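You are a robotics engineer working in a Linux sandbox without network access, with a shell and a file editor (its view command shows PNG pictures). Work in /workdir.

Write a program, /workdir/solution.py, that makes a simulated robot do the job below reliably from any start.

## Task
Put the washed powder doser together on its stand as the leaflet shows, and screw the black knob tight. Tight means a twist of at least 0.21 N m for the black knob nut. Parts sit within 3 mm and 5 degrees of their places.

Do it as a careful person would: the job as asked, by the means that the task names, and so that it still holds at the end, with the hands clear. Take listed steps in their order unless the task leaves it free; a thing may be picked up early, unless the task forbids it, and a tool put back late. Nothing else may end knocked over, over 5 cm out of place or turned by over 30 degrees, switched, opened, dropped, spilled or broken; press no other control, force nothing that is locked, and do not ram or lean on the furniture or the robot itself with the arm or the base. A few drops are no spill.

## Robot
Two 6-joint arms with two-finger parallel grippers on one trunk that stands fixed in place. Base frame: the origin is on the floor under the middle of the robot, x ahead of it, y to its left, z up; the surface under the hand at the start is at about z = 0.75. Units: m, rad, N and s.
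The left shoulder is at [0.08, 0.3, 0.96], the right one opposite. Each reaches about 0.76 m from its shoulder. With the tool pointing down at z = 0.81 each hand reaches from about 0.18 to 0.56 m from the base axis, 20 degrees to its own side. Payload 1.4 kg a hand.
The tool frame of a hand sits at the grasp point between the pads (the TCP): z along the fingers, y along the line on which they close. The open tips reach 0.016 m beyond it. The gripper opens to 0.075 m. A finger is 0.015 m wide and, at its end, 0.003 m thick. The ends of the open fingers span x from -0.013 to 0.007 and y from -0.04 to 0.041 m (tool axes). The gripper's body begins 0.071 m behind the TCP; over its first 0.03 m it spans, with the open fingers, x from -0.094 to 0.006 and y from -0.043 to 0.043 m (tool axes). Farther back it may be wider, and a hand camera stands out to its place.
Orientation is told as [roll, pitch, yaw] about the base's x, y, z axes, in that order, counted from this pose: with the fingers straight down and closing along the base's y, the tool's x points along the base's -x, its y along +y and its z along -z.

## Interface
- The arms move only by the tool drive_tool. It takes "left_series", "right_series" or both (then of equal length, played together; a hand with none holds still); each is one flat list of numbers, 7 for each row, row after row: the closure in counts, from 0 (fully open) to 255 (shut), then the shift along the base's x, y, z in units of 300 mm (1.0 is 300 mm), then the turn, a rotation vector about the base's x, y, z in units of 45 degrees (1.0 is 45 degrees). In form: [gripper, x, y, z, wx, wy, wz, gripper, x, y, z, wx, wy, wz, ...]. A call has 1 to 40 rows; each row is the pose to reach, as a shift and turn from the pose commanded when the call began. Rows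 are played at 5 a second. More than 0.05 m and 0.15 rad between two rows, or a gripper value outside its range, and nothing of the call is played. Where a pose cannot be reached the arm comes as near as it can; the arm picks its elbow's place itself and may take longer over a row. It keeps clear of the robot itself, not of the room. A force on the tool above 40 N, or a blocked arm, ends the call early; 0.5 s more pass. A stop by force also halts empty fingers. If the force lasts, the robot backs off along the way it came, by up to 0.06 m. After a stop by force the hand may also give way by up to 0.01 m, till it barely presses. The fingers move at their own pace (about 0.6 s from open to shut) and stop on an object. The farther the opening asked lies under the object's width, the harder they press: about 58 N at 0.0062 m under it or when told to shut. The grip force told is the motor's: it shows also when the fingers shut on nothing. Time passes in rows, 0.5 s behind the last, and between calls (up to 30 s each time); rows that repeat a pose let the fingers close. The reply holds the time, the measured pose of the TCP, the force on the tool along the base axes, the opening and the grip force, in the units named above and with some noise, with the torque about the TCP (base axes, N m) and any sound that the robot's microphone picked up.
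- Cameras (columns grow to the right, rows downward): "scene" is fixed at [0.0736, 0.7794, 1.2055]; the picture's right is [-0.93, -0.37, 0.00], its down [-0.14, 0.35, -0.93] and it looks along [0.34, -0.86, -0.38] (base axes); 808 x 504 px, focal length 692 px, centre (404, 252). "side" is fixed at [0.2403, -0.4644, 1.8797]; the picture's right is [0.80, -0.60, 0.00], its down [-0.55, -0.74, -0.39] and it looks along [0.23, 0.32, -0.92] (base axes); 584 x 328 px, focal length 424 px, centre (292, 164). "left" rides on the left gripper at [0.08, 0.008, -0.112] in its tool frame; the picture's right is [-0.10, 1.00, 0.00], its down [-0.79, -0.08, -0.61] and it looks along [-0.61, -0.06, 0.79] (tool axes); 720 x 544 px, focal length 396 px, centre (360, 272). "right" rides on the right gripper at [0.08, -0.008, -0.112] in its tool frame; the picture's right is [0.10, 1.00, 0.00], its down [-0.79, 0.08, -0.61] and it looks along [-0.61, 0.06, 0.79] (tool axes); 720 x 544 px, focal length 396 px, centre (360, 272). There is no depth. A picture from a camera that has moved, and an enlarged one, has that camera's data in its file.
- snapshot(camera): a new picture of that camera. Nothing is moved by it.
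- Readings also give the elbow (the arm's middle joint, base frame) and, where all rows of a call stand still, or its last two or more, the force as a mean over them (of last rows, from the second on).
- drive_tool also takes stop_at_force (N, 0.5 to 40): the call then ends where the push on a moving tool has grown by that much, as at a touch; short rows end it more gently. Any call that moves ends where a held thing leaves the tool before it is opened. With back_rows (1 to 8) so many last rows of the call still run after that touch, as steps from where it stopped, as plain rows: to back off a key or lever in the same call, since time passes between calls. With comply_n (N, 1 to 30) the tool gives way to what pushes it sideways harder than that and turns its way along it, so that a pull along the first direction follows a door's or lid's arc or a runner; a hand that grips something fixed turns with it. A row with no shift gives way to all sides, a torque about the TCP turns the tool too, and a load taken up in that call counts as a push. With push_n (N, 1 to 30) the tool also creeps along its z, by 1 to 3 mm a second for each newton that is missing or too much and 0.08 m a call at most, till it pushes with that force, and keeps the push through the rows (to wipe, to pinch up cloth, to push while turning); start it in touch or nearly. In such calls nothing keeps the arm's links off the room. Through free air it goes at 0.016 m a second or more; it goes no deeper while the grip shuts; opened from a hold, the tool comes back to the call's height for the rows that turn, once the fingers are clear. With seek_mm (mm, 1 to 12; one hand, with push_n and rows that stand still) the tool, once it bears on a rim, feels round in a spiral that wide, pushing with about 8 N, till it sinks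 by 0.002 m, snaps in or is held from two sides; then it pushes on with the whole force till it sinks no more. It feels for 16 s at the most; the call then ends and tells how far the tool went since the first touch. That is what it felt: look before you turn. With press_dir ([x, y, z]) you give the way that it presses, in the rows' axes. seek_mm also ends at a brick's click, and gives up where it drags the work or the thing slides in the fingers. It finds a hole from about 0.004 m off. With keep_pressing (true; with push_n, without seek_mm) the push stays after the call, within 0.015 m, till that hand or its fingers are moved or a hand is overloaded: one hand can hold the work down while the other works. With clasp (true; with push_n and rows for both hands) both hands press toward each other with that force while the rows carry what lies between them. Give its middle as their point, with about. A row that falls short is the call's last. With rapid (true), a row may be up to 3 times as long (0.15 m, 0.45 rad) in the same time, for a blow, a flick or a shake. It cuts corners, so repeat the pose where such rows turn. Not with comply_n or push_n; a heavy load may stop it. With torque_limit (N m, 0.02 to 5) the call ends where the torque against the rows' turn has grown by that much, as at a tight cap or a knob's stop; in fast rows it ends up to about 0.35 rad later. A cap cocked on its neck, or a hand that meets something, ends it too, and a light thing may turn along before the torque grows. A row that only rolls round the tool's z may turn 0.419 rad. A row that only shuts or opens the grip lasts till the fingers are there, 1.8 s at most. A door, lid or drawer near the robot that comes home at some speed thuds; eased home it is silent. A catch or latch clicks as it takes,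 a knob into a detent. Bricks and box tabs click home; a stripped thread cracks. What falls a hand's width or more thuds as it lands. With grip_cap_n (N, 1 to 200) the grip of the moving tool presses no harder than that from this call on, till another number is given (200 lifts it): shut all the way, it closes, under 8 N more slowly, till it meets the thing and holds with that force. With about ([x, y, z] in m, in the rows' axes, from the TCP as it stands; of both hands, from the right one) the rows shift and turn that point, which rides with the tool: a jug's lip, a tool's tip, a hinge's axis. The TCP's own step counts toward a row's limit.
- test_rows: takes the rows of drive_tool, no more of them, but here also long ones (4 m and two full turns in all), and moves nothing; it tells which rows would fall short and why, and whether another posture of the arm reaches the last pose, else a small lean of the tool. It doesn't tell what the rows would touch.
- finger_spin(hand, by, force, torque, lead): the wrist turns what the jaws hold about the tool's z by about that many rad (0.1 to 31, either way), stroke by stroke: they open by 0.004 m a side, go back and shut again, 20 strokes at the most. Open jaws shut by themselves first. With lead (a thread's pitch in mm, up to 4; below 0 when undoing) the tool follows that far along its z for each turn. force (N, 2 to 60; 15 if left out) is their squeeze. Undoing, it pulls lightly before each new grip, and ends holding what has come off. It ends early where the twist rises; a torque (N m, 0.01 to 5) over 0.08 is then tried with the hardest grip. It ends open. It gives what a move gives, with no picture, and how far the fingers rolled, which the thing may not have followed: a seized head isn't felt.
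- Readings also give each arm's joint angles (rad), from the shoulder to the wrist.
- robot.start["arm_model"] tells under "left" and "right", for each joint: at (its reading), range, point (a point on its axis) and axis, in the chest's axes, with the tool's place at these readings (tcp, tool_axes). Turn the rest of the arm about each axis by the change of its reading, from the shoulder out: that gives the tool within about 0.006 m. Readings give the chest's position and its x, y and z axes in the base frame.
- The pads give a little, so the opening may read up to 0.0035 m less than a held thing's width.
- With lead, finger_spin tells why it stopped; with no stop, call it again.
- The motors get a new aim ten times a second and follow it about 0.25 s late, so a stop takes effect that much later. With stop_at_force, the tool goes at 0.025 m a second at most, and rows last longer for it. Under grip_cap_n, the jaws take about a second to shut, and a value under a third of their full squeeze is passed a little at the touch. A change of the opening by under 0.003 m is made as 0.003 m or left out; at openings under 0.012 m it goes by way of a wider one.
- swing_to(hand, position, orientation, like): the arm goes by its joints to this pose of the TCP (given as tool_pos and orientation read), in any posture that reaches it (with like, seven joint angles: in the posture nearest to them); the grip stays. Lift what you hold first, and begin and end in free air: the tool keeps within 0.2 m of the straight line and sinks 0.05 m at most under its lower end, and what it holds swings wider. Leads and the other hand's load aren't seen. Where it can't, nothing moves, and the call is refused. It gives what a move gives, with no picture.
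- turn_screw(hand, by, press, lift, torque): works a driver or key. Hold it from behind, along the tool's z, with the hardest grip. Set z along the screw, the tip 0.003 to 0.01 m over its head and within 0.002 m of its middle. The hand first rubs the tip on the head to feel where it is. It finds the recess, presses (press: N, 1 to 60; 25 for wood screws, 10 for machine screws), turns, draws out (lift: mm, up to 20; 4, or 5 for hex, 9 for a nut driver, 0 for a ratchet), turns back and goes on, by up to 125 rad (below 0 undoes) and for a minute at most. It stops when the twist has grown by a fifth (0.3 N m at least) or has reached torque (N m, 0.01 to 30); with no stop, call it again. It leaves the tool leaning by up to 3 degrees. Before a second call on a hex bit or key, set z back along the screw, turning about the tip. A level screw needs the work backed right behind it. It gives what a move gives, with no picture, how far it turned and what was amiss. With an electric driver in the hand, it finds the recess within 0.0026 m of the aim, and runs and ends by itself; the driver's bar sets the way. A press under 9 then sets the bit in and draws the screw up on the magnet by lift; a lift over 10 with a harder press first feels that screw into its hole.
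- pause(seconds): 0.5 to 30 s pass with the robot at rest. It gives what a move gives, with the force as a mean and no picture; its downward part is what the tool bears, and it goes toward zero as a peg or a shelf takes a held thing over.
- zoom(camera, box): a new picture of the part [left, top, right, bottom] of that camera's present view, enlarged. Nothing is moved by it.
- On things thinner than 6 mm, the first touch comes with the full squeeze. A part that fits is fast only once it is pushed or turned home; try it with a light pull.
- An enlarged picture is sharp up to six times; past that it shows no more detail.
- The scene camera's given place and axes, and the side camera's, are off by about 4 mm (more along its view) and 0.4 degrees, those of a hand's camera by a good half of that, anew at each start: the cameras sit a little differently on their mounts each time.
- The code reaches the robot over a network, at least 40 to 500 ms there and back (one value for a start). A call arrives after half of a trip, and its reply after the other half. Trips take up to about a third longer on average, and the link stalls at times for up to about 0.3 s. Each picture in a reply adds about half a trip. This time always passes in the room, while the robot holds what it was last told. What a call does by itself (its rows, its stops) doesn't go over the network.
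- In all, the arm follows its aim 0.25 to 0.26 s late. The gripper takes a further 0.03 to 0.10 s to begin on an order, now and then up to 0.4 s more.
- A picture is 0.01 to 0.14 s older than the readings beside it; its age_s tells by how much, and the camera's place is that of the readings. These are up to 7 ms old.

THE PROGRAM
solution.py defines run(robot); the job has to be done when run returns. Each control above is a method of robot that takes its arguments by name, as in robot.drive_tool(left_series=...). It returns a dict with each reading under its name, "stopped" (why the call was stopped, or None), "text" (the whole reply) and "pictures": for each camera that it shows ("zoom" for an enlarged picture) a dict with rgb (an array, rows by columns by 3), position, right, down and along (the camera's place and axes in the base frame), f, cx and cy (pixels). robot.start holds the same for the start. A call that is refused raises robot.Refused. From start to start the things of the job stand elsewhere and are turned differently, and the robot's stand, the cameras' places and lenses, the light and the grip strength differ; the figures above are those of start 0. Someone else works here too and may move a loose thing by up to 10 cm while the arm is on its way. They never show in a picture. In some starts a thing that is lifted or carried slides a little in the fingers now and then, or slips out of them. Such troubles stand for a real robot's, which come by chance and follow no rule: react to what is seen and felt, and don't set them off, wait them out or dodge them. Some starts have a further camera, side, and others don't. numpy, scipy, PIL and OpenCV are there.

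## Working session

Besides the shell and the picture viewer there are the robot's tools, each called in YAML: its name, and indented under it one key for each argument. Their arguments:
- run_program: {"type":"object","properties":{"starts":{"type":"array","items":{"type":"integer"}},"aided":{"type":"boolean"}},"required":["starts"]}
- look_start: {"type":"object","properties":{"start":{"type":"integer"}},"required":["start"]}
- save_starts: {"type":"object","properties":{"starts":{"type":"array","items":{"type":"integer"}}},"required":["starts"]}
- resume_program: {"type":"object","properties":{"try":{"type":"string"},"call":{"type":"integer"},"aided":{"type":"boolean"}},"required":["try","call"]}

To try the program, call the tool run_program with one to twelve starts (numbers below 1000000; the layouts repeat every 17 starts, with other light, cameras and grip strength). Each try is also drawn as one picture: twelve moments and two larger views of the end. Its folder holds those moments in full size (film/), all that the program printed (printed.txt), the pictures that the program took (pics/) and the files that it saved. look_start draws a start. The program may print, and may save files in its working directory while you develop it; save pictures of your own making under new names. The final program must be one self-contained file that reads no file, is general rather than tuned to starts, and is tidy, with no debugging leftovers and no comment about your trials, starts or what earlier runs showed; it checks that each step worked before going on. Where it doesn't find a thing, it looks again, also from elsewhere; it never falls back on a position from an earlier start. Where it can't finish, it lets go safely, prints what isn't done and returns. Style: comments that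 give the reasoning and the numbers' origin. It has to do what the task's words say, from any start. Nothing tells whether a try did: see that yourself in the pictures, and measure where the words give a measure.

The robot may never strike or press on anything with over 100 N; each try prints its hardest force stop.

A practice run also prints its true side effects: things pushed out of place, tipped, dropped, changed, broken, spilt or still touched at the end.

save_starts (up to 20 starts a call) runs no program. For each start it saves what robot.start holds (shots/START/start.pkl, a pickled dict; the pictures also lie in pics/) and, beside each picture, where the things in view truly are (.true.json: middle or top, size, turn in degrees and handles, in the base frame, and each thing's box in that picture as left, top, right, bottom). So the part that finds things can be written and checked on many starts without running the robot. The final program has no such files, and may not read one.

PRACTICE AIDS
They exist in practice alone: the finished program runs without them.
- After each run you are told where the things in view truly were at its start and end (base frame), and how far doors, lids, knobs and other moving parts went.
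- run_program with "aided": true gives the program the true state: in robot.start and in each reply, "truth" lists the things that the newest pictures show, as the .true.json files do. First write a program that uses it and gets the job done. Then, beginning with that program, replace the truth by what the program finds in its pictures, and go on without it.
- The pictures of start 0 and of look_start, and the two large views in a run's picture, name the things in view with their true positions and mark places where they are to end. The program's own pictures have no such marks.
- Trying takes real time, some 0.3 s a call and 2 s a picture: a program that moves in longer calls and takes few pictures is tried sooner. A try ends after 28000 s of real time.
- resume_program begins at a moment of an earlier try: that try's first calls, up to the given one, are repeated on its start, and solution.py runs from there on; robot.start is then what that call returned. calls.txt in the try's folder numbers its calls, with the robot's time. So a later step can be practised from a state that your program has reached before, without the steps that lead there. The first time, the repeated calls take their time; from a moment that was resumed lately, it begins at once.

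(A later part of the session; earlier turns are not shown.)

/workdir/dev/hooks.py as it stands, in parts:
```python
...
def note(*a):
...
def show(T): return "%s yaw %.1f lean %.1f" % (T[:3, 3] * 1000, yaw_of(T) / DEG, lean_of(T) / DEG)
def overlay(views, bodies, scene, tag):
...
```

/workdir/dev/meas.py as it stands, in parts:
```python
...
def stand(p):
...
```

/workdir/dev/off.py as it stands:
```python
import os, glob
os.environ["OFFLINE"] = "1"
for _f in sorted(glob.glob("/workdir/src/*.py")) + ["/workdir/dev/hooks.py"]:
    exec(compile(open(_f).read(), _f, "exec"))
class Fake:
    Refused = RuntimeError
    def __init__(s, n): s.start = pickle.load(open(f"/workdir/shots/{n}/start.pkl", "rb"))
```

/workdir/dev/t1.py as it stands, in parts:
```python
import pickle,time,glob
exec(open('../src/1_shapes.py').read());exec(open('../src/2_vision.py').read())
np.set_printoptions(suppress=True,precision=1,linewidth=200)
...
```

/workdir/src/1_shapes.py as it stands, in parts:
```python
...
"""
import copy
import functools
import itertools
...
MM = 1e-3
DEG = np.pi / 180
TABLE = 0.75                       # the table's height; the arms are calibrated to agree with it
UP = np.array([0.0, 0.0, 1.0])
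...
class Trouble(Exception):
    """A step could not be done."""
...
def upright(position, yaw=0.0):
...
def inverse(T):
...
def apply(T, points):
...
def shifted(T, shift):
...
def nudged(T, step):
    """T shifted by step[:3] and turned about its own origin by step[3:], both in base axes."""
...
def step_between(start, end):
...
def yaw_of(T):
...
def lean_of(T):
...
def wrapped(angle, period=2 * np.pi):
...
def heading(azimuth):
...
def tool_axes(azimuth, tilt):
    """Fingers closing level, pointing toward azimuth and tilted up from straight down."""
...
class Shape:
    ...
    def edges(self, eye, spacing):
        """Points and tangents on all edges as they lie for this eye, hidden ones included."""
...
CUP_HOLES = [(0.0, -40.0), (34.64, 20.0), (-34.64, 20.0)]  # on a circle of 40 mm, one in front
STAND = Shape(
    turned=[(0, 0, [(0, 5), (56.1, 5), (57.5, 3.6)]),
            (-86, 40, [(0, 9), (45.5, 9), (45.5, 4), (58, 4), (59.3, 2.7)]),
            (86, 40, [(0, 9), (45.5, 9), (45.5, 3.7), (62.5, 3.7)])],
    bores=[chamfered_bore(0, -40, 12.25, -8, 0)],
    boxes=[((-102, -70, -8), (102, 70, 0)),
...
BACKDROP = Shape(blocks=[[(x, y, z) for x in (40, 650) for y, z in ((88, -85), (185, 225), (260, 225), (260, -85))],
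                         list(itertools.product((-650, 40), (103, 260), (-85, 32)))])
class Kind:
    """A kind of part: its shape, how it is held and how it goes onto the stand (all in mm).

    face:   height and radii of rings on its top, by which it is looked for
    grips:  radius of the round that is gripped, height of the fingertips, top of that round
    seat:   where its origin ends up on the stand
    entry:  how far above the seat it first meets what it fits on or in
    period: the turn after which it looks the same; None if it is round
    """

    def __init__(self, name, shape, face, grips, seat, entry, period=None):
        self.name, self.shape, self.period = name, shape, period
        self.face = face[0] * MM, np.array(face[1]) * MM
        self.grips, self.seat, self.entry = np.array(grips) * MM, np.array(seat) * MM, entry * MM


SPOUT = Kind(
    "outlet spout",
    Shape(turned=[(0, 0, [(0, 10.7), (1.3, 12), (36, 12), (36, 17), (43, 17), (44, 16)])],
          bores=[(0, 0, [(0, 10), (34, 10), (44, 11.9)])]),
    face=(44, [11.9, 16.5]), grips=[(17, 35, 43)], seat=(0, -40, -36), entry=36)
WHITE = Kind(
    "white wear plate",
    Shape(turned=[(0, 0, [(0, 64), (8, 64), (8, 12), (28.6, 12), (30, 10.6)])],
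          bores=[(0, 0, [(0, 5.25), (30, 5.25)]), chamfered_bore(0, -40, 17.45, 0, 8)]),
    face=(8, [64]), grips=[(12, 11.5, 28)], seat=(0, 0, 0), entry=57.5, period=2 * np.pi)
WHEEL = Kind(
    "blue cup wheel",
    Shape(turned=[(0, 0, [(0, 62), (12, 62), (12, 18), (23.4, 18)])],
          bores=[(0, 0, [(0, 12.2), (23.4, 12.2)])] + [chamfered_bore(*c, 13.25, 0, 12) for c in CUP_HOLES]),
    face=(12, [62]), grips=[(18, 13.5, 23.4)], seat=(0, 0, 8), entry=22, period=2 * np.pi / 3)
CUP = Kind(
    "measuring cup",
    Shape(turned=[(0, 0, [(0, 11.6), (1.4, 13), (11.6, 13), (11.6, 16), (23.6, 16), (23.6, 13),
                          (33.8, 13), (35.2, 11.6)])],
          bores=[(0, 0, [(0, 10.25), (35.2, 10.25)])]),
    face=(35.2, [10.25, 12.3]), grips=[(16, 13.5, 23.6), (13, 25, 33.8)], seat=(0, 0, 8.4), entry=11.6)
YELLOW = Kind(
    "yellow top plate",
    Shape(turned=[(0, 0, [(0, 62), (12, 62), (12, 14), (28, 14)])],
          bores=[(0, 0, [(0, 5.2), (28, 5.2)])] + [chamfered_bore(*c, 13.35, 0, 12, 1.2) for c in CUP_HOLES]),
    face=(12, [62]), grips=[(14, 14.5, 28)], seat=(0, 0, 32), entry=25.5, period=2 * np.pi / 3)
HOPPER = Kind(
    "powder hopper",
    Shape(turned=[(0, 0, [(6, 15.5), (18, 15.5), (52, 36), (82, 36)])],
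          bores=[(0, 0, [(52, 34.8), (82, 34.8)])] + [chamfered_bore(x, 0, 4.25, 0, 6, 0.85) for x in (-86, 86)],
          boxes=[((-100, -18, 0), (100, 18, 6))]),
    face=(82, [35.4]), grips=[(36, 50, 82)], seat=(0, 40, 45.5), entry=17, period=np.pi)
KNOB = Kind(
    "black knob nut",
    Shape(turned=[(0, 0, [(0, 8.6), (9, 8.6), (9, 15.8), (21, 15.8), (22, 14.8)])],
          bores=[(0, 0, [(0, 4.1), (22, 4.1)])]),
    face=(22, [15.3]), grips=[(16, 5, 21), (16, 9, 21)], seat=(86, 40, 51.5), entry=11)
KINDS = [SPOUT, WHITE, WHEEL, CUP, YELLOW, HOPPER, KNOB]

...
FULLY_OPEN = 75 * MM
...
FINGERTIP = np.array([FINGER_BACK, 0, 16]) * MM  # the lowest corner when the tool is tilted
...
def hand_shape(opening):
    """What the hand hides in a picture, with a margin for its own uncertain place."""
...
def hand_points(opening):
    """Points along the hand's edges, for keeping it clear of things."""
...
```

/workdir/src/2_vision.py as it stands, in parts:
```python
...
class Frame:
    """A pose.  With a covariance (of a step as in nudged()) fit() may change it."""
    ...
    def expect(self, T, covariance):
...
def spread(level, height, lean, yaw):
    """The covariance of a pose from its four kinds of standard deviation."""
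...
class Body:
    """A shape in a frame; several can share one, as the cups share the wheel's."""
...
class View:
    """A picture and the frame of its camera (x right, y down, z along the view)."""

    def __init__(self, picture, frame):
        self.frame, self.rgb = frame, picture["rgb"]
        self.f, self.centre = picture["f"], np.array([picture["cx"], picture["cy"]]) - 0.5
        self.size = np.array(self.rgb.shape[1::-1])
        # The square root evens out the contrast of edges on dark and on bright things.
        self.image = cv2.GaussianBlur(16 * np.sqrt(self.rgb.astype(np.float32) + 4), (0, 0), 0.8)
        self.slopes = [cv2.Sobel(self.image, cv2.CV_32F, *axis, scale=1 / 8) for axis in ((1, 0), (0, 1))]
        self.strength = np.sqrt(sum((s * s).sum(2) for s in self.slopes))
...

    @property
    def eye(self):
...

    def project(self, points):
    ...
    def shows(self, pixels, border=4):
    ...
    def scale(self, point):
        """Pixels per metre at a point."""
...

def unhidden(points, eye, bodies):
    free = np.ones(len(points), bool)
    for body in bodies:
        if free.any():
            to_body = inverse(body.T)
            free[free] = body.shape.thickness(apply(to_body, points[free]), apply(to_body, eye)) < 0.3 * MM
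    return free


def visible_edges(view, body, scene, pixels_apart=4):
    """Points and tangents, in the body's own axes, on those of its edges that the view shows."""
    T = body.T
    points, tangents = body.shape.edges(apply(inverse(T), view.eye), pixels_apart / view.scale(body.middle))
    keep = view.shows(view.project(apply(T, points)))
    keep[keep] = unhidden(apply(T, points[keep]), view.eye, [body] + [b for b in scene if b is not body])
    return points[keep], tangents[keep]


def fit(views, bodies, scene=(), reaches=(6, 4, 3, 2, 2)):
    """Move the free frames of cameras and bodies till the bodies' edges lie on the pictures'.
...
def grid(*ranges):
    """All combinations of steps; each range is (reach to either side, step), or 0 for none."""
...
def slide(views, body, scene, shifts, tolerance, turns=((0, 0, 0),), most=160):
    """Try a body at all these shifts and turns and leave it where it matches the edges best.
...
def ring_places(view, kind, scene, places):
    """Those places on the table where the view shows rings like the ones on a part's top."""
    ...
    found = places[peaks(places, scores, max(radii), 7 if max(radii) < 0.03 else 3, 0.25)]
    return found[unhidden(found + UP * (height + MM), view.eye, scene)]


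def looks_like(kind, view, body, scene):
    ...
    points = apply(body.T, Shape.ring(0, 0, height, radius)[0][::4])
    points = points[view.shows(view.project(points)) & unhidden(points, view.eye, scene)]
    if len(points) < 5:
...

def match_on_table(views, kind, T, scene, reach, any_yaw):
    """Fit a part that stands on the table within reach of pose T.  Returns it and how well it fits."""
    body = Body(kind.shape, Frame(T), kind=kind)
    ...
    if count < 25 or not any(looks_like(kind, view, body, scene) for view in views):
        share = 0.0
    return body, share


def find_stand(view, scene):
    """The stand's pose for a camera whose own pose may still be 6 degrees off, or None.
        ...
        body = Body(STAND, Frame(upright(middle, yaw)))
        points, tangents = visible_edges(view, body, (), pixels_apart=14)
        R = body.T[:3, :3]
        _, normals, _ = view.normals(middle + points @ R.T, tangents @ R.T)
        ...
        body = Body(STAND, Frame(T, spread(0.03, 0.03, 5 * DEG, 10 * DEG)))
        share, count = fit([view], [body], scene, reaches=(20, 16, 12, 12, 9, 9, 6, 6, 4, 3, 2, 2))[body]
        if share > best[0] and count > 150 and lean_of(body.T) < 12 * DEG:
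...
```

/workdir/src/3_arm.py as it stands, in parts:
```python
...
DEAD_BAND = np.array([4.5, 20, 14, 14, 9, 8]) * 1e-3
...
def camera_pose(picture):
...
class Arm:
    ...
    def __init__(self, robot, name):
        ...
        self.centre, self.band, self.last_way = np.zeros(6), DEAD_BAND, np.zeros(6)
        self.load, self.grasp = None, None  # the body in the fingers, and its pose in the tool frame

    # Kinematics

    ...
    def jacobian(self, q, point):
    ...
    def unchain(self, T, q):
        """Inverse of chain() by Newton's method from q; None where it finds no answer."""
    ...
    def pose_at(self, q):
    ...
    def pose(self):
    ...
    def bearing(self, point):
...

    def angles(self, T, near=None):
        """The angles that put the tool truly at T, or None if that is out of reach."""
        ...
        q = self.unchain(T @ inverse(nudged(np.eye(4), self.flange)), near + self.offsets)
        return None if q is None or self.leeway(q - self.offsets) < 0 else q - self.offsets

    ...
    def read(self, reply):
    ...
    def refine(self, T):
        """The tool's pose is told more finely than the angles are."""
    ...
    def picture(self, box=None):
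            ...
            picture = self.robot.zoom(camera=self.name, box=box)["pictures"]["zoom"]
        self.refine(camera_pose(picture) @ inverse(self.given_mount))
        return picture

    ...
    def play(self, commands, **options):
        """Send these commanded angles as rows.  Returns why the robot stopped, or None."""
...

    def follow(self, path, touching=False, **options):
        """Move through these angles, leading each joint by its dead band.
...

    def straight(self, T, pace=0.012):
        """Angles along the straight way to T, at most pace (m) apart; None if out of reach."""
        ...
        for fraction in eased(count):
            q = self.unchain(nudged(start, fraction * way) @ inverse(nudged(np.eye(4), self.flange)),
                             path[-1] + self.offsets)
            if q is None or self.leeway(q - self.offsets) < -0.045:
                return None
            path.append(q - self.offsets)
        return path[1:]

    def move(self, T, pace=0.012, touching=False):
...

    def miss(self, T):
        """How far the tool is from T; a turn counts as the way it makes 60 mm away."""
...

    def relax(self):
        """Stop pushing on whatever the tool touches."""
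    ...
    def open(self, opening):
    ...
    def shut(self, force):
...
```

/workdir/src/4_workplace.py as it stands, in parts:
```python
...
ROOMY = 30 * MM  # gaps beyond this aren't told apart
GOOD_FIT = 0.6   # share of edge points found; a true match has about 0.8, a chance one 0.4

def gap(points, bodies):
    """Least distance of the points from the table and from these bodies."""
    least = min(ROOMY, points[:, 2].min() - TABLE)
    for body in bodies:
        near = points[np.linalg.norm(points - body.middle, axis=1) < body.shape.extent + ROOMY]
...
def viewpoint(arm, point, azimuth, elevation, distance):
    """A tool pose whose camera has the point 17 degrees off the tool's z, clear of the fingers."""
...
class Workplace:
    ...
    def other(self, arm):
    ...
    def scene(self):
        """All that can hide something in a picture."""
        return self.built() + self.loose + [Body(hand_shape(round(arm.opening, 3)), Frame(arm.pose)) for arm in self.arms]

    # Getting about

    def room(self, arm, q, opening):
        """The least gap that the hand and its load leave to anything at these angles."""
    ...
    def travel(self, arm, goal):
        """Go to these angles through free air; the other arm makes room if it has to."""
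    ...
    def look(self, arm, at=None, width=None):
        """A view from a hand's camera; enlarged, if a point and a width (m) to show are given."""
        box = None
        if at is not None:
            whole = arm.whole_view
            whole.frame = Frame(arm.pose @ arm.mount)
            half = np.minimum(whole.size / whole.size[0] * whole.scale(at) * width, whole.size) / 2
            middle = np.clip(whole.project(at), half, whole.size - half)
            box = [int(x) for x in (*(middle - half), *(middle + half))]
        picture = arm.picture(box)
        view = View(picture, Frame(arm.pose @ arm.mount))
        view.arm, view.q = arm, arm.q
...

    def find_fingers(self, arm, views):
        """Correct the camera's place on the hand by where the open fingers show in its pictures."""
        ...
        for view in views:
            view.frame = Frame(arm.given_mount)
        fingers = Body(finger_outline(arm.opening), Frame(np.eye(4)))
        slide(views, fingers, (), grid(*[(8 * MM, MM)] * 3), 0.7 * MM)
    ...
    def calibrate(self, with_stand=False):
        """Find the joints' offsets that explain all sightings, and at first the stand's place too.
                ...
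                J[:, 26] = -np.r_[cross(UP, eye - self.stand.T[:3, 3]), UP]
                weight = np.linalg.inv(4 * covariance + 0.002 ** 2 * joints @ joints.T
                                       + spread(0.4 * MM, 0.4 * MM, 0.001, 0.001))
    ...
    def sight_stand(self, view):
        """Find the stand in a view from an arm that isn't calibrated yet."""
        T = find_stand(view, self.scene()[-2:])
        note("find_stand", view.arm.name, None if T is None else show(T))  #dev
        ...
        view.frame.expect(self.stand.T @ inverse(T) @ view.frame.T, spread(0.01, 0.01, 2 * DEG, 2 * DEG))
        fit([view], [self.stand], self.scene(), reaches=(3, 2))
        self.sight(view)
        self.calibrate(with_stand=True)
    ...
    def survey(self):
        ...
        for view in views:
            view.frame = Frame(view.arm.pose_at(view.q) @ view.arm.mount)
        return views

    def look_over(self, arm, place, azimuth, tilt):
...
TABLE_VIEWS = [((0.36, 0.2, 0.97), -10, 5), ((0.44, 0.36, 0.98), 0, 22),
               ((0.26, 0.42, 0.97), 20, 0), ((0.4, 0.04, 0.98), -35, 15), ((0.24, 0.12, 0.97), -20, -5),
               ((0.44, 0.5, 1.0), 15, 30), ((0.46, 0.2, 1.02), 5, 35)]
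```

View /workdir/pics/sv_007_start0.jpg

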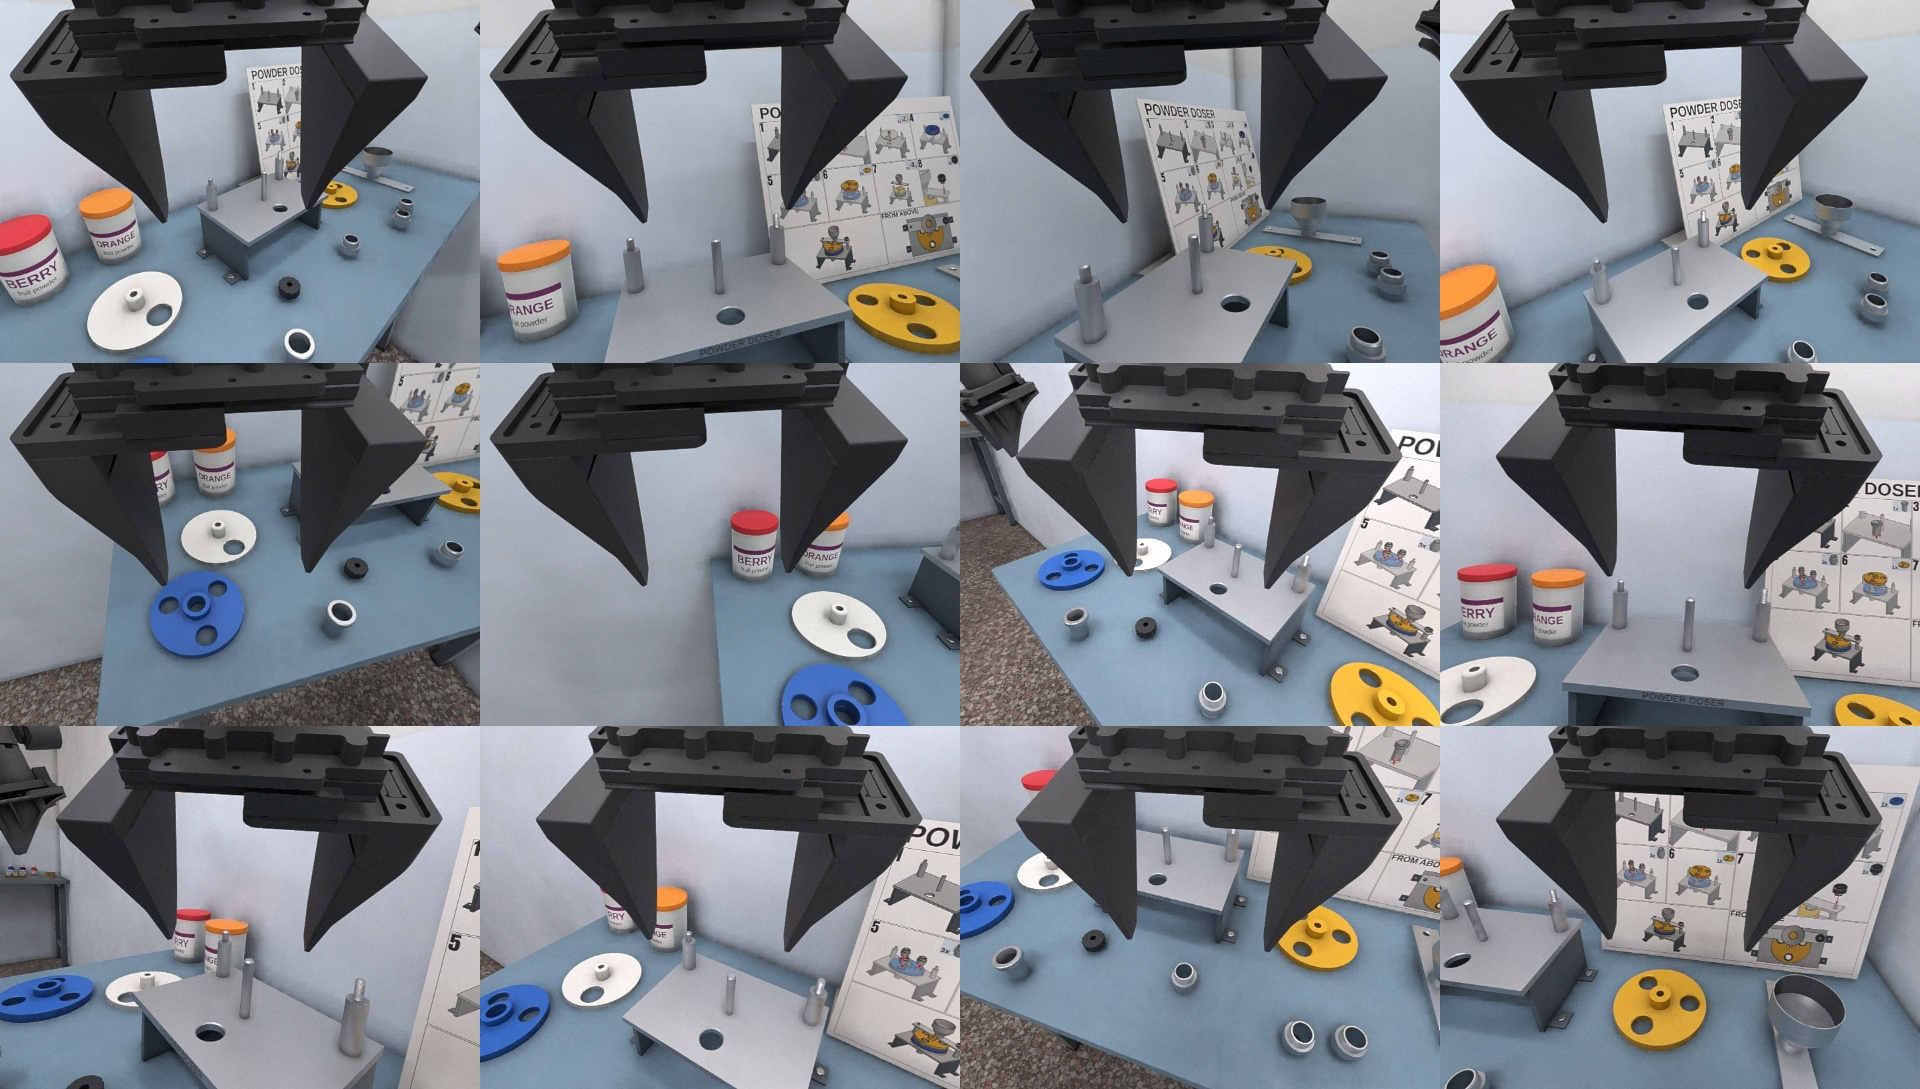

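```bash
cd /workdir && python3 - <<'E'
p='src/3_arm.py';s=open(p).read()
a=s.index("    def follow(self");b=s.index("    def straight(self")
s=s[:a]+'''    def learn(self, ways):
        """After a free move: what the joints that moved these ways lag is the edge of their band."""
        lead = self.command - self.q
        wider = np.where(ways * self.last_way < 0, ways * (lead - self.centre) - self.band, 0)
        self.band = np.clip(self.band + 0.1 * wider, 0.4 * DEAD_BAND, 2.5 * DEAD_BAND)
        self.centre = np.where(ways != 0, lead - ways * self.band, np.clip(self.centre, lead - self.band, lead + self.band))
        self.last_way = np.where(ways != 0, ways, self.last_way)

    def follow(self, path, touching=False, **options):
        """Move through these angles, leading each joint by its dead band.

        The path starts from where the arm is, so a push that was left over is given up first.
        A joint that has less than its play (0.003 rad) to go isn't turned round for that.
        """
        start, commands, ways = self.q, [], np.zeros(6)
        lead = np.clip(self.command - start, self.centre - 1.2 * self.band, self.centre + 1.2 * self.band)
        for k, (before, q) in enumerate(zip([start, *path], path)):
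            ahead = path[min(k + 1, len(path) - 1)] - before
            ways = np.where(np.abs(ahead) > 0.003, np.sign(ahead), ways)
            lead = np.where(ways != 0, self.centre + ways * self.band, lead)
            if not commands:  # take up most of the slack first, so that all joints start together
                commands.append(start + 0.8 * lead + 0.2 * (self.command - start))
            commands.append(q + lead)
        stopped = self.play(commands + commands[-1:], **options)
        if not (touching or stopped):
            self.learn(ways)
        return stopped

'''+s[b:]
a=s.index("    def miss(self");b=s.index("    def relax(self")
s=s[:a]+'''    def arrive(self, T, onward=-UP, within=1.2 * MM, tries=3):
        """Come to T precisely, ready to go on in the direction onward.

        Small corrections drown in the joints' friction and play.  So, as on a machine tool, each
        joint backs off and takes a run-up, always from the same side; that repeats to 0.5 mm.
        """
        q = self.angles(T, self.q, slack=0.03)
        if q is None:
            raise Trouble("a pose is out of reach")
        J = self.jacobian(q + self.offsets, T[:3, 3])
        run = np.linalg.solve(J, np.r_[onward * 12 * MM, 0, 0, 0])
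        ways = np.sign(run + 0.003 * np.sign(onward @ J[:3] + 0.05))
        run = ways * np.maximum(np.abs(run), 0.012)
        for _ in range(tries):
            back, lead = q - run + self.centre - ways * self.band, self.centre + ways * self.band
            if self.play([back, back, q - run / 2 + lead, q + lead, q + lead]):
                return
            self.learn(ways)
            note("arrive", self.name, ways, step_between(self.pose, T) * 1000)  #dev
            if np.linalg.norm(step_between(self.pose, T)[:3] * [1, 1, 0.7]) < within:
                return

'''+s[b:]
s=s.replace('''    def angles(self, T, near=None):''','''    def angles(self, T, near=None, slack=0.0):''')
s=s.replace("self.leeway(q - self.offsets) < 0 else","self.leeway(q - self.offsets) < -slack else")
s=s.replace('''            q = self.unchain(nudged(start, fraction * way) @ inverse(nudged(np.eye(4), self.flange)),
                             path[-1] + self.offsets)
            if q is None or self.leeway(q - self.offsets) < -0.045:
                return None
            path.append(q - self.offsets)
''','''            path.append(self.angles(nudged(start, fraction * way), path[-1], slack=0.045))
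            if path[-1] is None:
                return None
''')
s=s.replace('''        self.refine(camera_pose(picture) @ inverse(self.given_mount))
''','''        before = self.q
        self.refine(camera_pose(picture) @ inverse(self.given_mount))
        self.centre = self.centre + before - self.q
''')
s=s.replace('''        self.load, self.grasp = None, None  # the body in the fingers, and its pose in the tool frame
''','''        self.load, self.grasp = None, None  # the body in the fingers, and its pose in the tool frame
        self.lens = View(robot.start["pictures"][name], Frame(np.eye(4)))
''')
open(p,'w').write(s)

p='src/2_vision.py';s=open(p).read()
s=s.replace('''    """A picture and the frame of its camera (x right, y down, z along the view)."""

    def __init__(self, picture, frame):
        self.frame, self.rgb = frame, picture["rgb"]
''','''    """A picture and the frame of its camera (x right, y down, z along the view).

    arm and q tell which arm took it at which angles; hands are the bodies of the hands in it.
    """

    def __init__(self, picture, frame, arm=None, hands=()):
        self.frame, self.rgb = frame, picture["rgb"]
        self.arm, self.q, self.hands = arm, arm and arm.q, list(hands)
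''')
s=s.replace('''def unhidden(points, eye, bodies):
    free = np.ones(len(points), bool)
    for body in bodies:
''','''def unhidden(points, eye, bodies):
    """Which of the points no body hides from the eye."""
    free = np.ones(len(points), bool)
    if not len(points):
        return free
    middle = points.mean(0)
    sight, width = middle - eye, np.linalg.norm(points - middle, axis=1).max()
    for body in bodies:
        nearest = eye + sight * np.clip((body.middle - eye) @ sight / (sight @ sight), 0, 1)
        if np.linalg.norm(body.middle - nearest) > width + body.shape.extent:
            continue
''')
s=s.replace("[body] + [b for b in scene if b is not body])","[body, *(b for b in scene if b is not body), *view.hands])")
s=s.replace("unhidden(found + UP * (height + MM), view.eye, scene)","unhidden(found + UP * (height + MM), view.eye, [*scene, *view.hands])")
s=s.replace("unhidden(points, view.eye, scene)]","unhidden(points, view.eye, [*scene, *view.hands])]")
s=s.replace("def find_stand(view, scene):","def find_stand(view):").replace("fit([view], [body], scene, reaches=(20, 16","fit([view], [body], reaches=(20, 16")
s=s.replace('''        points, tangents = visible_edges(view, body, (), pixels_apart=14)
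''','''        points, tangents = STAND.edges(apply(inverse(body.T), view.eye), 14 / view.scale(middle))
        seen = unhidden(apply(body.T, points), view.eye, [body])
        points, tangents = points[seen], tangents[seen]
''')
open(p,'w').write(s)

p='src/4_workplace.py';s=open(p).read()
s=s.replace('''        return self.built() + self.loose + [Body(hand_shape(round(arm.opening, 3)), Frame(arm.pose)) for arm in self.arms]
''','''        return self.built() + self.loose

    def hands(self):
        return [Body(hand_shape(round(arm.opening, 3)), Frame(arm.pose)) for arm in self.arms]
''')
a=s.index("        box = None\n");b=s.index("    def find_fingers")
s=s[:a]+'''        box = None
        if at is not None:
            lens, at = arm.lens, apply(inverse(arm.pose @ arm.mount), at)
            half = lens.size / 2 * min(1, lens.scale(at) * width / lens.size[0])
            middle = np.clip(lens.project(at), half, lens.size - half)
            box = [int(x) for x in (*(middle - half), *(middle + half))]
        return View(arm.picture(box), Frame(arm.pose @ arm.mount), arm, self.hands())

'''+s[b:]
s=s.replace("            view.frame = Frame(arm.given_mount)\n","            view.frame, view.hands = Frame(arm.given_mount), []\n")
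s=s.replace("find_stand(view, self.scene()[-2:])","find_stand(view)")
s=s.replace('''        fit([view], [self.stand], self.scene(), reaches=(3, 2))
''','''        view.hands = [Body(hand_shape(FULLY_OPEN), Frame(view.frame.T @ inverse(view.arm.mount)))]
        fit([view], [self.stand], reaches=(3, 2))
''')
s=s.replace('''            view.frame = Frame(view.arm.pose_at(view.q) @ view.arm.mount)
        return views
''','''            tool = view.arm.pose_at(view.q)
            view.frame, view.hands = Frame(tool @ view.arm.mount), [Body(hand_shape(FULLY_OPEN), Frame(tool))]
        self.take_stock(views)

    def missing(self):
        """The kinds of the parts whose place isn't known."""
        wanted = list(ORDER)
        for body in self.fitted + self.loose + [arm.load for arm in self.arms if arm.load]:
            wanted.remove(body.kind)
        return wanted

    def is_free(self, place, radius):
        """Whether a round thing of this radius could stand here without meeting a known one."""
        return gap(np.array([place + UP * 5 * MM, place + UP * 15 * MM]), [self.stand, *self.loose], table=False) \\
            > min(radius - 4 * MM, ROOMY - MM)

    def take_stock(self, views):
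        """Look for the missing parts in these views, the large ones first, since their hubs and
        holes could pass for small ones.  Every view that shows a place votes on what is there."""
        places = grid((0.28, 2 * MM), (0.74, 2 * MM), 0) + [0.5, 0, TABLE]
        places = places[apply(inverse(self.stand.T), places)[:, 1] < 0.15]
        for kind in sorted(set(self.missing()), key=lambda kind: -kind.shape.extent):
            found = []
            for view in views:
                near = places[np.linalg.norm(places - view.eye, axis=1) < 0.6]
                for place in ring_places(view, kind, self.scene(), near):
                    if self.is_free(place, kind.girth) and all(np.linalg.norm(place - b.T[:3, 3]) > 8 * MM for b in found):
                        body, share, _ = match_on_table([view], kind, upright(place), self.scene(), 3 * MM, any_yaw=True)
                        if share > GOOD_FIT + 0.05:
                            found.append(body)
            for votes, body in sorted((self.vote(views, body) for body in found), key=lambda vote: -vote[0]):
                note("vote", kind.name, show(body.T), votes)  #dev
                if votes > 15 and kind in self.missing() and self.is_free(body.T[:3, 3], kind.girth):
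                    self.loose.append(body)

    def vote(self, views, body):
        """By how many edge points a part's fits beat a bare pass, and the best of those fits."""
        votes = []
        for view in views:
            if len(visible_edges(view, body, self.scene())[0]) > 40:
                again, share, count = match_on_table([view], body.kind, body.T, self.scene(), 4 * MM, any_yaw=view.shows(view.project(body.middle), 60))
                votes.append((count * (share - GOOD_FIT), again))
        return sum(vote for vote, _ in votes), max(votes, key=lambda vote: vote[0], default=(0, body))[1]

    def search(self, near=None):
        """Look over the table, from the nearest to a point on, till no part is missing."""
        stations = [(arm, *station) for arm in self.arms for station in TABLE_VIEWS if not arm.load]
        if near is not None:
            stations.sort(key=lambda s: np.hypot(s[1][0] + 0.05 - near[0], s[0].side * s[1][1] - near[1]))
        views = []
        for station in stations:
            if not self.missing():
                return
            views.append(self.look_over(*station))
            self.take_stock(views[-2:])
        if self.missing():
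            raise Trouble("the %s was not found" % self.missing()[0].name)
''')
s=s.replace('''def gap(points, bodies):
    """Least distance of the points from the table and from these bodies."""
    least = min(ROOMY, points[:, 2].min() - TABLE)
''','''def gap(points, bodies, table=True):
    """Least distance of the points from these bodies and from the table."""
    least = min(ROOMY, points[:, 2].min() - TABLE) if table else ROOMY
''')
s=s.replace("weight = np.linalg.inv(4 * covariance + 0.002 ** 2 * joints @ joints.T","weight = np.linalg.inv(2 * covariance + 0.002 ** 2 * joints @ joints.T")
open(p,'w').write(s)

p='src/2_vision.py';s=open(p).read()
s=s.replace("        share = 0.0\n    return body, share\n","        share = 0.0\n    return body, share, count\n")
s=s.replace("Returns it and how well it fits.","Returns it, and fit()'s two figures.")
open(p,'w').write(s)

p='src/1_shapes.py';s=open(p).read()
s=s.replace("KINDS = [SPOUT, WHITE, WHEEL, CUP, YELLOW, HOPPER, KNOB]","ORDER = [SPOUT, WHITE, WHEEL, CUP, CUP, CUP, YELLOW, HOPPER, KNOB]")
s=s.replace('''    period: the turn after which it looks the same; None if it is round
''','''    period: the turn after which it looks the same; None if it is round
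    key:    how far from its axis it has to fit on something, so that its turn matters
''')
s=s.replace('''period=None):
        self.name, self.shape, self.period = name, shape, period
''','''period=None, key=0):
        self.name, self.shape, self.period, self.key = name, shape, period, key * MM
        self.girth = shape.cones[:, 4:6].max()
''')
s=s.replace("entry=57.5, period=2 * np.pi)","entry=57.5, period=2 * np.pi, key=40)").replace("entry=22, period=2 * np.pi / 3)","entry=22, period=2 * np.pi / 3, key=15)").replace("entry=25.5, period=2 * np.pi / 3)","entry=25.5, period=2 * np.pi / 3, key=40)").replace("entry=17, period=np.pi)","entry=17, period=np.pi, key=86)")
open(p,'w').write(s)
E
cat > src/5_job.py <<'E'
# ------------------------------------------------------------------------------------------ job

GRIP_FORCE = 30        # N; firm for parts of a few hundred grams, mild for the thin hopper
FINGER_ROOM = 7 * MM   # between an open finger and the part

# How to move a part: with which arm, grip, tilt and azimuth, and the pose it is to end in.
Plan = collections.namedtuple("Plan", "cost arm grip tilt azimuth goal")


class Lost(Trouble):
    """A part is not where it was thought to be, on the table or in the fingers."""


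def holding(place, grip, azimuth, tilt):
    """The tool's pose that grips an upright part: the fingers' lowest corners astride its axis."""
    R = tool_axes(azimuth, tilt)
    return pose(place + UP * grip[1] - heading(azimuth) * MM - R @ FINGERTIP, R)


def backed(T, fraction=1.0):
    """On the way by which the hand comes to a part and leaves it: from behind and above."""
    return shifted(T, fraction * (UP * 25 * MM - T[:3, 2] * 35 * MM))


def opening_for(grip):
    return round(min(FULLY_OPEN, 2 * (grip[0] + FINGER_ROOM)), 3)


class Job(Workplace):

    # Planning

    def effort(self, arm, place, grip, azimuth, tilt, lift, obstacles):
        """How awkward it is to hold a part at a place and to lift it; infinite if it can't be done."""
        T = holding(place, grip, azimuth, tilt)
        q, leeway = None, 1.0
        for at in (T, backed(T), shifted(T, UP * lift)):
            q = arm.angles(at, q)
            if q is None:
                return np.inf
            leeway = min(leeway, arm.leeway(q))
        # The fingertips come close to what lies under them by design, so they are let off 4 mm.
        points = hand_points(opening_for(grip))
        clear = min(gap(apply(at, points) + np.outer(points[:, 2] > 0, UP * 4 * MM), obstacles)
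                    for at in (T, backed(T, 0.5), backed(T)))
        if clear < 3 * MM:
            return np.inf
        return (max(0, 12 * MM - clear) / (4 * MM)) ** 2 + (max(0, 0.35 - leeway) / 0.2) ** 2 \
            + abs(wrapped(azimuth - arm.bearing(place))) + abs(tilt - 30 * DEG)

    def plan(self, part, start, goal, lift):
        """The best way to take a part from the pose start to the pose goal, or None.

        Far from the shoulder the tool has to be tilted.  The part stays upright only if the tilt
        is the same at both ends, and a keyed part turns by as much as the tool's azimuth does.
        """
        kind, obstacles, plans = part.kind, self.obstacles(but=part), []
        for arm, grip, tilt in itertools.product(self.arms, kind.grips, np.arange(15, 66, 5) * DEG):
            def efforts(T, rise, azimuths):
                return [self.effort(arm, T[:3, 3], grip, a, tilt, rise, obstacles) for a in azimuths]

            # The hand's reach is longest straight ahead.
            if any(arm.angles(holding(T[:3, 3] + UP * rise, grip, arm.bearing(T[:3, 3]), tilt)) is None
                   for T, rise in ((start, 0.04), (goal, lift))):
                continue
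            fan = np.arange(-60, 61, 6 if kind.period else 15) * DEG
            takes = arm.bearing(start[:3, 3]) + fan
            taking = efforts(start, 0.04, takes)
            if kind.period:
                turned = yaw_of(goal) - yaw_of(start)
                for cost, take in zip(taking, takes):
                    put = arm.bearing(goal[:3, 3]) + wrapped(take + turned - arm.bearing(goal[:3, 3]), kind.period)
                    if cost < np.inf:
                        plans.append((cost + efforts(goal, lift, [put])[0], arm, grip, tilt, take, put))
            else:
                puts = arm.bearing(goal[:3, 3]) + fan
                putting = efforts(goal, lift, puts)
                plans.append((min(taking) + min(putting), arm, grip, tilt, takes[np.argmin(taking)], puts[np.argmin(putting)]))
        cost, arm, grip, tilt, take, put = min(plans, key=lambda plan: plan[0], default=(np.inf,) * 6)
        if cost == np.inf:
            return None
        return Plan(cost, arm, grip, tilt, take, upright(goal[:3, 3], yaw_of(start) + put - take))

    def seat(self, kind):
        """The pose in which the next part of this kind is to end."""
        wheel = next((body for body in self.fitted if body.kind is WHEEL), None)
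        T = self.stand.T @ pose(kind.seat)
        if kind is CUP:  # from the rear to the front, so that no cup is in the hand's way
            holes = [apply(wheel.T, np.r_[hole, 0.4] * MM) for hole in CUP_HOLES]
            holes = [p for p in holes if all(np.linalg.norm(p - body.T[:3, 3]) > 0.02 for body in self.fitted)]
            return upright(max(holes, key=lambda p: np.linalg.norm(p - self.arms[1].pivots[0])))
        return upright(T[:3, 3], yaw_of(wheel.T)) if kind is YELLOW else T

    # Taking a part from the table

    def recheck(self, arm, part, reach):
        """Look at a part again from close by and note where it is now."""
        view = self.look(arm)
        scene = [body for body in self.scene() if body is not part]
        seen, share, count = match_on_table([view], part.kind, part.T, scene, reach, any_yaw=False)
        note("recheck", part.kind.name, show(seen.T), "was", show(part.T), share, count)  #dev
        overlay([view], [seen], scene, "recheck")  #dev
        if share < GOOD_FIT:
            self.loose.remove(part)
            raise Lost("the %s is no longer where it was seen" % part.kind.name)
        part.frame.T = seen.T

    def pick(self, part, plan):
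        arm, yaw = plan.arm, yaw_of(part.T)

        def grasp_pose():
            turned = wrapped(yaw_of(part.T) - yaw, part.kind.period) if part.kind.period else 0
            return holding(part.T[:3, 3], plan.grip, plan.azimuth + turned, plan.tilt)

        arm.open(opening_for(plan.grip))
        self.travel(arm, arm.angles(backed(grasp_pose())))
        self.recheck(arm, part, 10 * MM)
        onward = grasp_pose()[:3, 3] - backed(grasp_pose())[:3, 3]
        onward /= np.linalg.norm(onward)
        arm.arrive(backed(grasp_pose(), 0.6), onward, within=2 * MM, tries=2)
        if arm.opening - 2 * plan.grip[0] < FINGER_ROOM:  # the hopper leaves 1.5 mm a side
            for _ in range(3):
                self.recheck(arm, part, 4 * MM)
                if abs(step_between(arm.pose, backed(grasp_pose(), 0.6))[:3] @ arm.pose[:3, 1]) < 0.8 * MM:
                    break
                arm.arrive(backed(grasp_pose(), 0.6), onward, tries=1)
        arm.move(grasp_pose(), touching=True)
        for _ in range(3):
            self.recheck(arm, part, 4 * MM)
            miss = step_between(arm.pose, grasp_pose())[:3]
            note("grasp miss", miss * 1000)  #dev
            if np.linalg.norm(miss[:2]) < 2.5 * MM and abs(miss[2]) < 1.8 * MM:
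                break
            arm.arrive(grasp_pose(), onward, tries=1)
        arm.shut(GRIP_FORCE)
        if abs(arm.opening - 2 * plan.grip[0] + 1.5 * MM) > 3.5 * MM:
            self.let_go(arm, plan.grip)
            self.loose.remove(part)
            raise Lost("the fingers did not close on the %s" % part.kind.name)
        self.loose.remove(part)
        arm.load, arm.grasp = part, inverse(arm.pose) @ part.T
        arm.grasp[1, 3] = 0  # the fingers have centred it
        arm.width = arm.opening
        arm.move(shifted(arm.pose, UP * 0.035))
        self.check_grip(arm)

    def check_grip(self, arm):
        if arm.opening < arm.width - 4 * MM:
            kind, arm.load = arm.load.kind, None
            raise Lost("the %s slipped out of the fingers" % kind.name)

    def let_go(self, arm, grip):
        arm.relax()
        arm.open(opening_for(grip))
        arm.move(backed(arm.pose, 0.3), pace=0.006)
        arm.move(backed(arm.pose, 0.7))

    # Putting a part on the stand

    def attend(self, watcher, part):
        """Bring the free hand's camera to where it sees the held part across the other's view."""
        worker = self.other(watcher)
        part.frame.T = worker.pose @ worker.grasp
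        points, hiders = apply(part.T, part.shape.points[::3]), self.scene() + self.hands()
        hiders.pop(len(self.scene()) + self.arms.index(watcher))
        point, best = part.T[:3, 3] - UP * 0.015, (0, None)
        for turned, elevation, distance in itertools.product((-45, -30, -15, 0, 15), (22, 32), (0.28, 0.34, 0.42)):
            azimuth = watcher.bearing(point) + watcher.side * turned * DEG
            T = viewpoint(watcher, point, azimuth, elevation * DEG, distance)
            q = watcher.angles(T)
            if q is not None and self.room(watcher, q, FULLY_OPEN) > 25 * MM:
                across = abs(heading(azimuth) @ worker.pose[:3, 1])
                merit = unhidden(points, apply(T, watcher.mount[:3, 3]), hiders).mean() * (0.3 + across) \
                    * (1 + elevation / 100 - distance) * (1.1 if np.abs(q - watcher.q).max() < 0.25 else 1)
                best = max(best, (merit, q), key=lambda choice: choice[0])
        if best[1] is None:
            raise Trouble("there is no place from which to watch the stand")
        if watcher.opening < FULLY_OPEN - 2 * MM:
            watcher.open(FULLY_OPEN)
        self.travel(watcher, best[1])

    def measure(self, part, arms, doubt):
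        """Fit a part at the stand, with the cameras, to the stand and to what is on it already.

        doubt is the covariance of its present pose.  Returns the share of its edges found.
        """
        middle = (apply(self.stand.T, [0, 0, 0.015]) + part.middle) / 2
        views = [self.look(arm) if arm.load else self.look(arm, middle, 0.27) for arm in arms]
        built, scene = self.built(), self.scene() + [part]
        for view in views:
            view.frame.expect(view.frame.T, spread(2 * MM, 2 * MM, 0.3 * DEG, 0.3 * DEG))
            before = view.frame.T
            fit([view], built, scene, reaches=(10, 7, 5))
            for hand in view.hands:  # they are known relative to the camera, not to the stand
                hand.frame.T = view.frame.T @ inverse(before) @ hand.T
            if view.arm.load:
                part.frame.T = view.frame.T @ inverse(before) @ part.T
        expected = part.T
        slide(views, part, scene, grid(*[(4 * MM, MM)] * 3), 0.7 * MM)
        found = part.T
        part.frame.expect(expected, doubt)
        part.frame.T = found
        shares = fit(views, [part, *built], scene, reaches=(5, 4, 3, 2, 2, 2))
        part.frame.covariance = None
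        note("measure", part.kind.name, show(inverse(self.stand.T) @ part.T), "sd", np.sqrt(np.diag(part.frame.posterior)) * 1000,  #dev
             "moved", step_between(expected, part.T) * 1000, [(round(float(s), 2), int(n)) for s, n in shares.values()], [step_between(v.frame.prior, v.frame.T) * 1000 for v in views])  #dev
        overlay(views, [part, *built], scene, "measure")  #dev
        if shares[self.stand][0] > GOOD_FIT:
            for view in views:
                self.sight(view)
        return shares[part][0]

    def watch(self, arm):
        """Find by both cameras where the held part is, and so how it sits in the fingers."""
        self.check_grip(arm)
        part = arm.load
        part.frame.T = arm.pose @ arm.grasp
        share = self.measure(part, self.arms, spread(3 * MM, 3 * MM, 2 * DEG, 2 * DEG if part.kind.period else 1e-4))
        if share < GOOD_FIT - 0.1:
            raise Trouble("the %s can't be made out in the fingers" % part.kind.name)
        arm.grasp = inverse(arm.pose) @ part.T

    def put_on(self, arm, plan):
        part, kind, goal = arm.load, arm.load.kind, plan.goal

        def above(height):
            return shifted(goal, UP * height) @ inverse(arm.grasp)

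        def height():
            return (arm.pose @ arm.grasp)[2, 3] - goal[2, 3]

        self.travel(arm, arm.angles(above(kind.entry + 18 * MM), slack=0.03))
        self.check_grip(arm)
        self.attend(self.other(arm), part)
        arm.arrive(above(kind.entry + 6 * MM), within=2 * MM, tries=2)
        for attempt in range(10):
            self.watch(arm)
            miss = step_between(part.T, goal)
            aside = np.linalg.norm(miss[:2]) + 0.5 * kind.key * abs(miss[5])
            note("lined up?", miss * 1000, "aside", aside * 1000, "gap", (height() - kind.entry) * 1000)  #dev
            if aside < (0.9 + 0.1 * attempt) * MM and lean_of(part.T) < (1 + 0.2 * attempt) * DEG:
                if self.lower(arm, height):
                    return
                arm.move(shifted(arm.pose, UP * max(kind.entry + 8 * MM - height(), 0)), touching=True)
            arm.arrive(above(kind.entry + 3.5 * MM), tries=2, within=1.5 * MM)
        raise Trouble("the %s would not go in" % kind.name)

    def lower(self, arm, height):
        """Let the held part down onto its seat.  Returns whether it got there."""
        entry = arm.load.kind.entry
        while True:
            before = height()
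            wanted = max(min(before - 10 * MM, entry - 6 * MM), before - 20 * MM, -3 * MM)
            arm.move(shifted(arm.pose, UP * (wanted - before)), pace=0.005, touching=True)
            self.check_grip(arm)
            note("lowered", before * 1000, wanted * 1000, height() * 1000)  #dev
            if height() > max(wanted, 0) + 2.5 * MM:
                before = height()
                arm.wiggle(10 * MM, 3 * MM)
                self.check_grip(arm)
                note("wiggled", before * 1000, height() * 1000)  #dev
                if height() > max(before - 2 * MM, 3 * MM):
                    return False
            if height() < 2.5 * MM:
                return True

    def assemble(self, kind):
        """One step of the leaflet."""
        goal = self.seat(kind)
        options = [(self.plan(part, part.T, goal, kind.entry + 20 * MM), part) for part in self.loose if part.kind is kind]
        plan, part = min((o for o in options if o[0]), key=lambda o: o[0].cost, default=(None, None))
        if plan is None:
            raise Trouble("no hand can bring the %s to the stand" % kind.name)
        note("PLAN", kind.name, plan.cost, plan.arm.name, plan.grip * 1000, plan.tilt / DEG, plan.azimuth / DEG, show(plan.goal))  #dev
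        self.pick(part, plan)
        self.put_on(plan.arm, plan)
        self.let_go(plan.arm, plan.grip)
        part.frame.T = plan.goal
        self.measure(part, self.arms, spread(2 * MM, 3 * MM, 2 * DEG, 3 * DEG if kind.period else 1e-4))
        note("SEATED", kind.name, step_between(plan.goal, part.T) * 1000)  #dev
        part.frame.T = upright(plan.goal[:3, 3], yaw_of(part.T))
        self.fitted.append(part)
        self.calibrate()
E
python3 - <<'E'
p='/workdir/src/3_arm.py';s=open(p).read()
s=s.replace('''    def relax(self):''','''    def wiggle(self, depth, radius):
        """Push down as if to go depth further, while circling: that helps a part off a rim."""
        J = self.jacobian(self.q + self.offsets, self.pose[:3, 3])
        steps = np.linalg.inv(J)[:, :3]
        down = self.centre + np.sign(-steps[:, 2]) * self.band * (np.abs(steps[:, 2]) > 0.3) - steps[:, 2] * depth
        fading = np.r_[np.linspace(0.4, 1, 6), np.linspace(1, 0, 10)]
        self.play([self.q + down + steps @ heading(k * np.pi / 3) * radius * size for k, size in enumerate(fading)])
        self.last_way = np.zeros(6)

    def relax(self):''')
open(p,'w').write(s)
p='/workdir/src/1_shapes.py';s=open(p).read()
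s=s.replace("import copy\n","import collections\nimport copy\n")
open(p,'w').write(s)
E
cat > dev/t5.py <<'E'
exec(open('off.py').read())
import json,sys
names={k.name:k for k in ORDER}
for s in map(int,sys.argv[1:] or range(17)):
    T={}
    for f in glob.glob(f'../shots/{s}/pics/*.true.json'):
        for t in json.load(open(f))['things']: T[(t['name'],tuple(t['centre']))]=t
    j=Job(Fake(s))
    lf=[t for t in T.values() if t['name']=='leaflet'][0]
    # the stand from the table's turn: fitted to four layouts
    yaw=np.radians(lf['yaw']);u=lf['yaw']+90
    xy=np.interp(u,[-13,-11,-5,-1,16],[.535,.541,.575,.578,.594]),np.interp(u,[-13,-11,-5,-1,16],[-.225,-.189,-.146,-.065,.048])
    j.stand=Body(STAND,Frame(upright([*xy,.835],yaw)));j.backdrop=Body(BACKDROP,j.stand.frame)
    j.loose=[Body(names[t['name']].shape,Frame(upright([*t['centre'][:2],TABLE],t['yaw']*DEG)),kind=names[t['name']]) for t in T.values() if t['name'] in names]
    out=[];t0=time.time()
    for kind in ORDER:
        goal=j.seat(kind)
        o=[(j.plan(p,p.T,goal,kind.entry+.02),p) for p in j.loose if p.kind is kind]
        plan,part=min(o,key=lambda x:x[0].cost if x[0] else 1e9)
        out.append('%s:'%kind.name.split()[1][:4]+('%s%d/%d(%.1f)'%(plan.arm.name[0],plan.tilt/DEG+.5,wrapped(plan.azimuth-plan.arm.bearing(part.T[:3,3]))/DEG,plan.cost) if plan else 'NONE'))
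        j.loose.remove(part);part.frame.T=goal;j.fitted.append(part)
    print(s,'%.0fs'%(time.time()-t0),*out,flush=True)
E
cd dev; (python3 t5.py 0 1 2 3 4 5 6 7 8 > /tmp/a & python3 t5.py 9 10 11 12 13 14 15 16 > /tmp/b; wait); cat /tmp/a /tmp/b
```

```text
0 14s spou:r30/0(5.1) wear:l50/11(1.1) cup:l45/-18(0.9) cup:r40/0(0.6) cup:l55/0(1.7) cup:r30/0(0.0) top:r35/-11(0.8) hopp:r45/-48(1.5) knob:r40/0(0.4)
1 12s spou:l30/0(5.2) wear:l40/11(0.6) cup:l40/-24(0.8) cup:l40/0(1.2) cup:l50/0(1.0) cup:r35/0(0.3) top:r45/-6(1.1) hopp:r60/-36(1.7) knob:r55/-29(3.5)
2 17s spou:r30/0(5.1) wear:r45/0(0.8) cup:r45/-18(1.0) cup:r30/0(0.0) cup:r30/0(0.8) cup:r30/0(0.0) top:r30/-6(0.5) hopp:r35/-54(1.1) knob:r40/0(0.3)
3 15s spou:r30/0(5.1) wear:l50/11(1.0) cup:l50/-11(0.9) cup:r40/0(0.6) cup:r40/0(1.9) cup:r30/0(0.0) top:r35/-11(0.8) hopp:r45/-29(1.2) knob:r50/0(0.7)
4 13s spou:l40/15(5.8) wear:l40/11(0.6) cup:l40/-11(0.6) cup:l40/0(1.2) cup:l50/0(1.0) cup:r35/0(0.3) top:r50/-6(1.0) hopp:r60/-48(1.9) knob:r50/0(0.7)
5 14s spou:l35/0(5.2) wear:l45/0(0.7) cup:l40/-18(0.7) cup:r55/0(1.6) cup:l50/0(1.0) cup:r35/0(0.2) top:r45/-6(1.0) hopp:r55/-42(1.7) knob:r50/0(0.7)
6 15s spou:r30/0(5.1) wear:r45/0(1.3) cup:r50/-6(0.9) cup:r35/0(0.4) cup:r35/0(1.2) cup:r40/-15(0.6) top:r30/-6(0.4) hopp:r40/-59(1.4) knob:r40/0(0.4)
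7 14s spou:l30/0(5.1) wear:l40/0(0.5) cup:l40/-18(0.7) cup:l40/0(1.0) cup:l45/0(0.9) cup:l40/0(0.3) top:r50/0(0.9) hopp:r60/-42(1.9) knob:r50/0(1.6)
8 14s spou:r30/0(5.1) wear:l50/18(1.0) cup:l45/-11(0.8) cup:r40/0(0.6) cup:l55/15(2.0) cup:r30/0(0.0) top:r35/0(0.7) hopp:r45/-36(1.3) knob:r40/0(0.4)
9 12s spou:l35/0(5.2) wear:l45/11(0.8) cup:l40/-24(0.8) cup:r50/0(1.4) cup:l50/0(1.0) cup:r35/0(0.2) top:r45/-6(1.0) hopp:r55/-36(1.8) knob:r45/0(0.5)
10 18s spou:r30/0(5.1) wear:r40/0(0.6) cup:r35/0(0.6) cup:r30/0(0.0) cup:r30/0(0.8) cup:r55/-15(1.1) top:r30/-6(0.4) hopp:r35/-29(0.8) knob:r40/0(0.3)
11 17s spou:r30/0(5.1) wear:r40/-6(0.9) cup:r40/-11(0.6) cup:r30/0(0.0) cup:r30/0(0.8) cup:r30/0(0.0) top:r30/0(0.4) hopp:r30/-36(0.7) knob:r40/0(0.4)
12 14s spou:l35/0(5.2) wear:l40/6(0.6) cup:l40/-11(0.6) cup:l40/0(1.3) cup:l50/0(1.0) cup:r35/0(0.2) top:r45/-6(0.9) hopp:r60/-48(1.9) knob:r50/0(0.7)
13 14s spou:l35/0(5.2) wear:l40/0(0.5) cup:l40/0(0.6) cup:l40/0(1.3) cup:l50/0(1.0) cup:r35/0(0.2) top:r45/-6(1.0) hopp:r60/-36(1.9) knob:r50/0(0.8)
14 12s spou:l35/0(5.2) wear:l40/11(0.7) cup:l40/-11(0.8) cup:l40/0(1.5) cup:l50/0(1.0) cup:r35/0(0.2) top:r45/-11(1.0) hopp:r55/-59(2.2) knob:r50/0(0.7)
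15 15s spou:r30/0(5.1) wear:l50/11(1.0) cup:l50/-11(1.1) cup:r40/0(0.6) cup:r40/0(1.9) cup:r30/0(0.0) top:r35/-6(0.7) hopp:r45/-36(1.2) knob:r40/0(0.4)
16 13s spou:r30/0(5.1) wear:l50/6(0.8) cup:l50/-18(1.1) cup:r40/0(0.6) cup:r40/0(1.9) cup:r30/0(0.0) top:r35/-6(0.7) hopp:r45/-41(1.4) knob:r45/-29(1.0)
```

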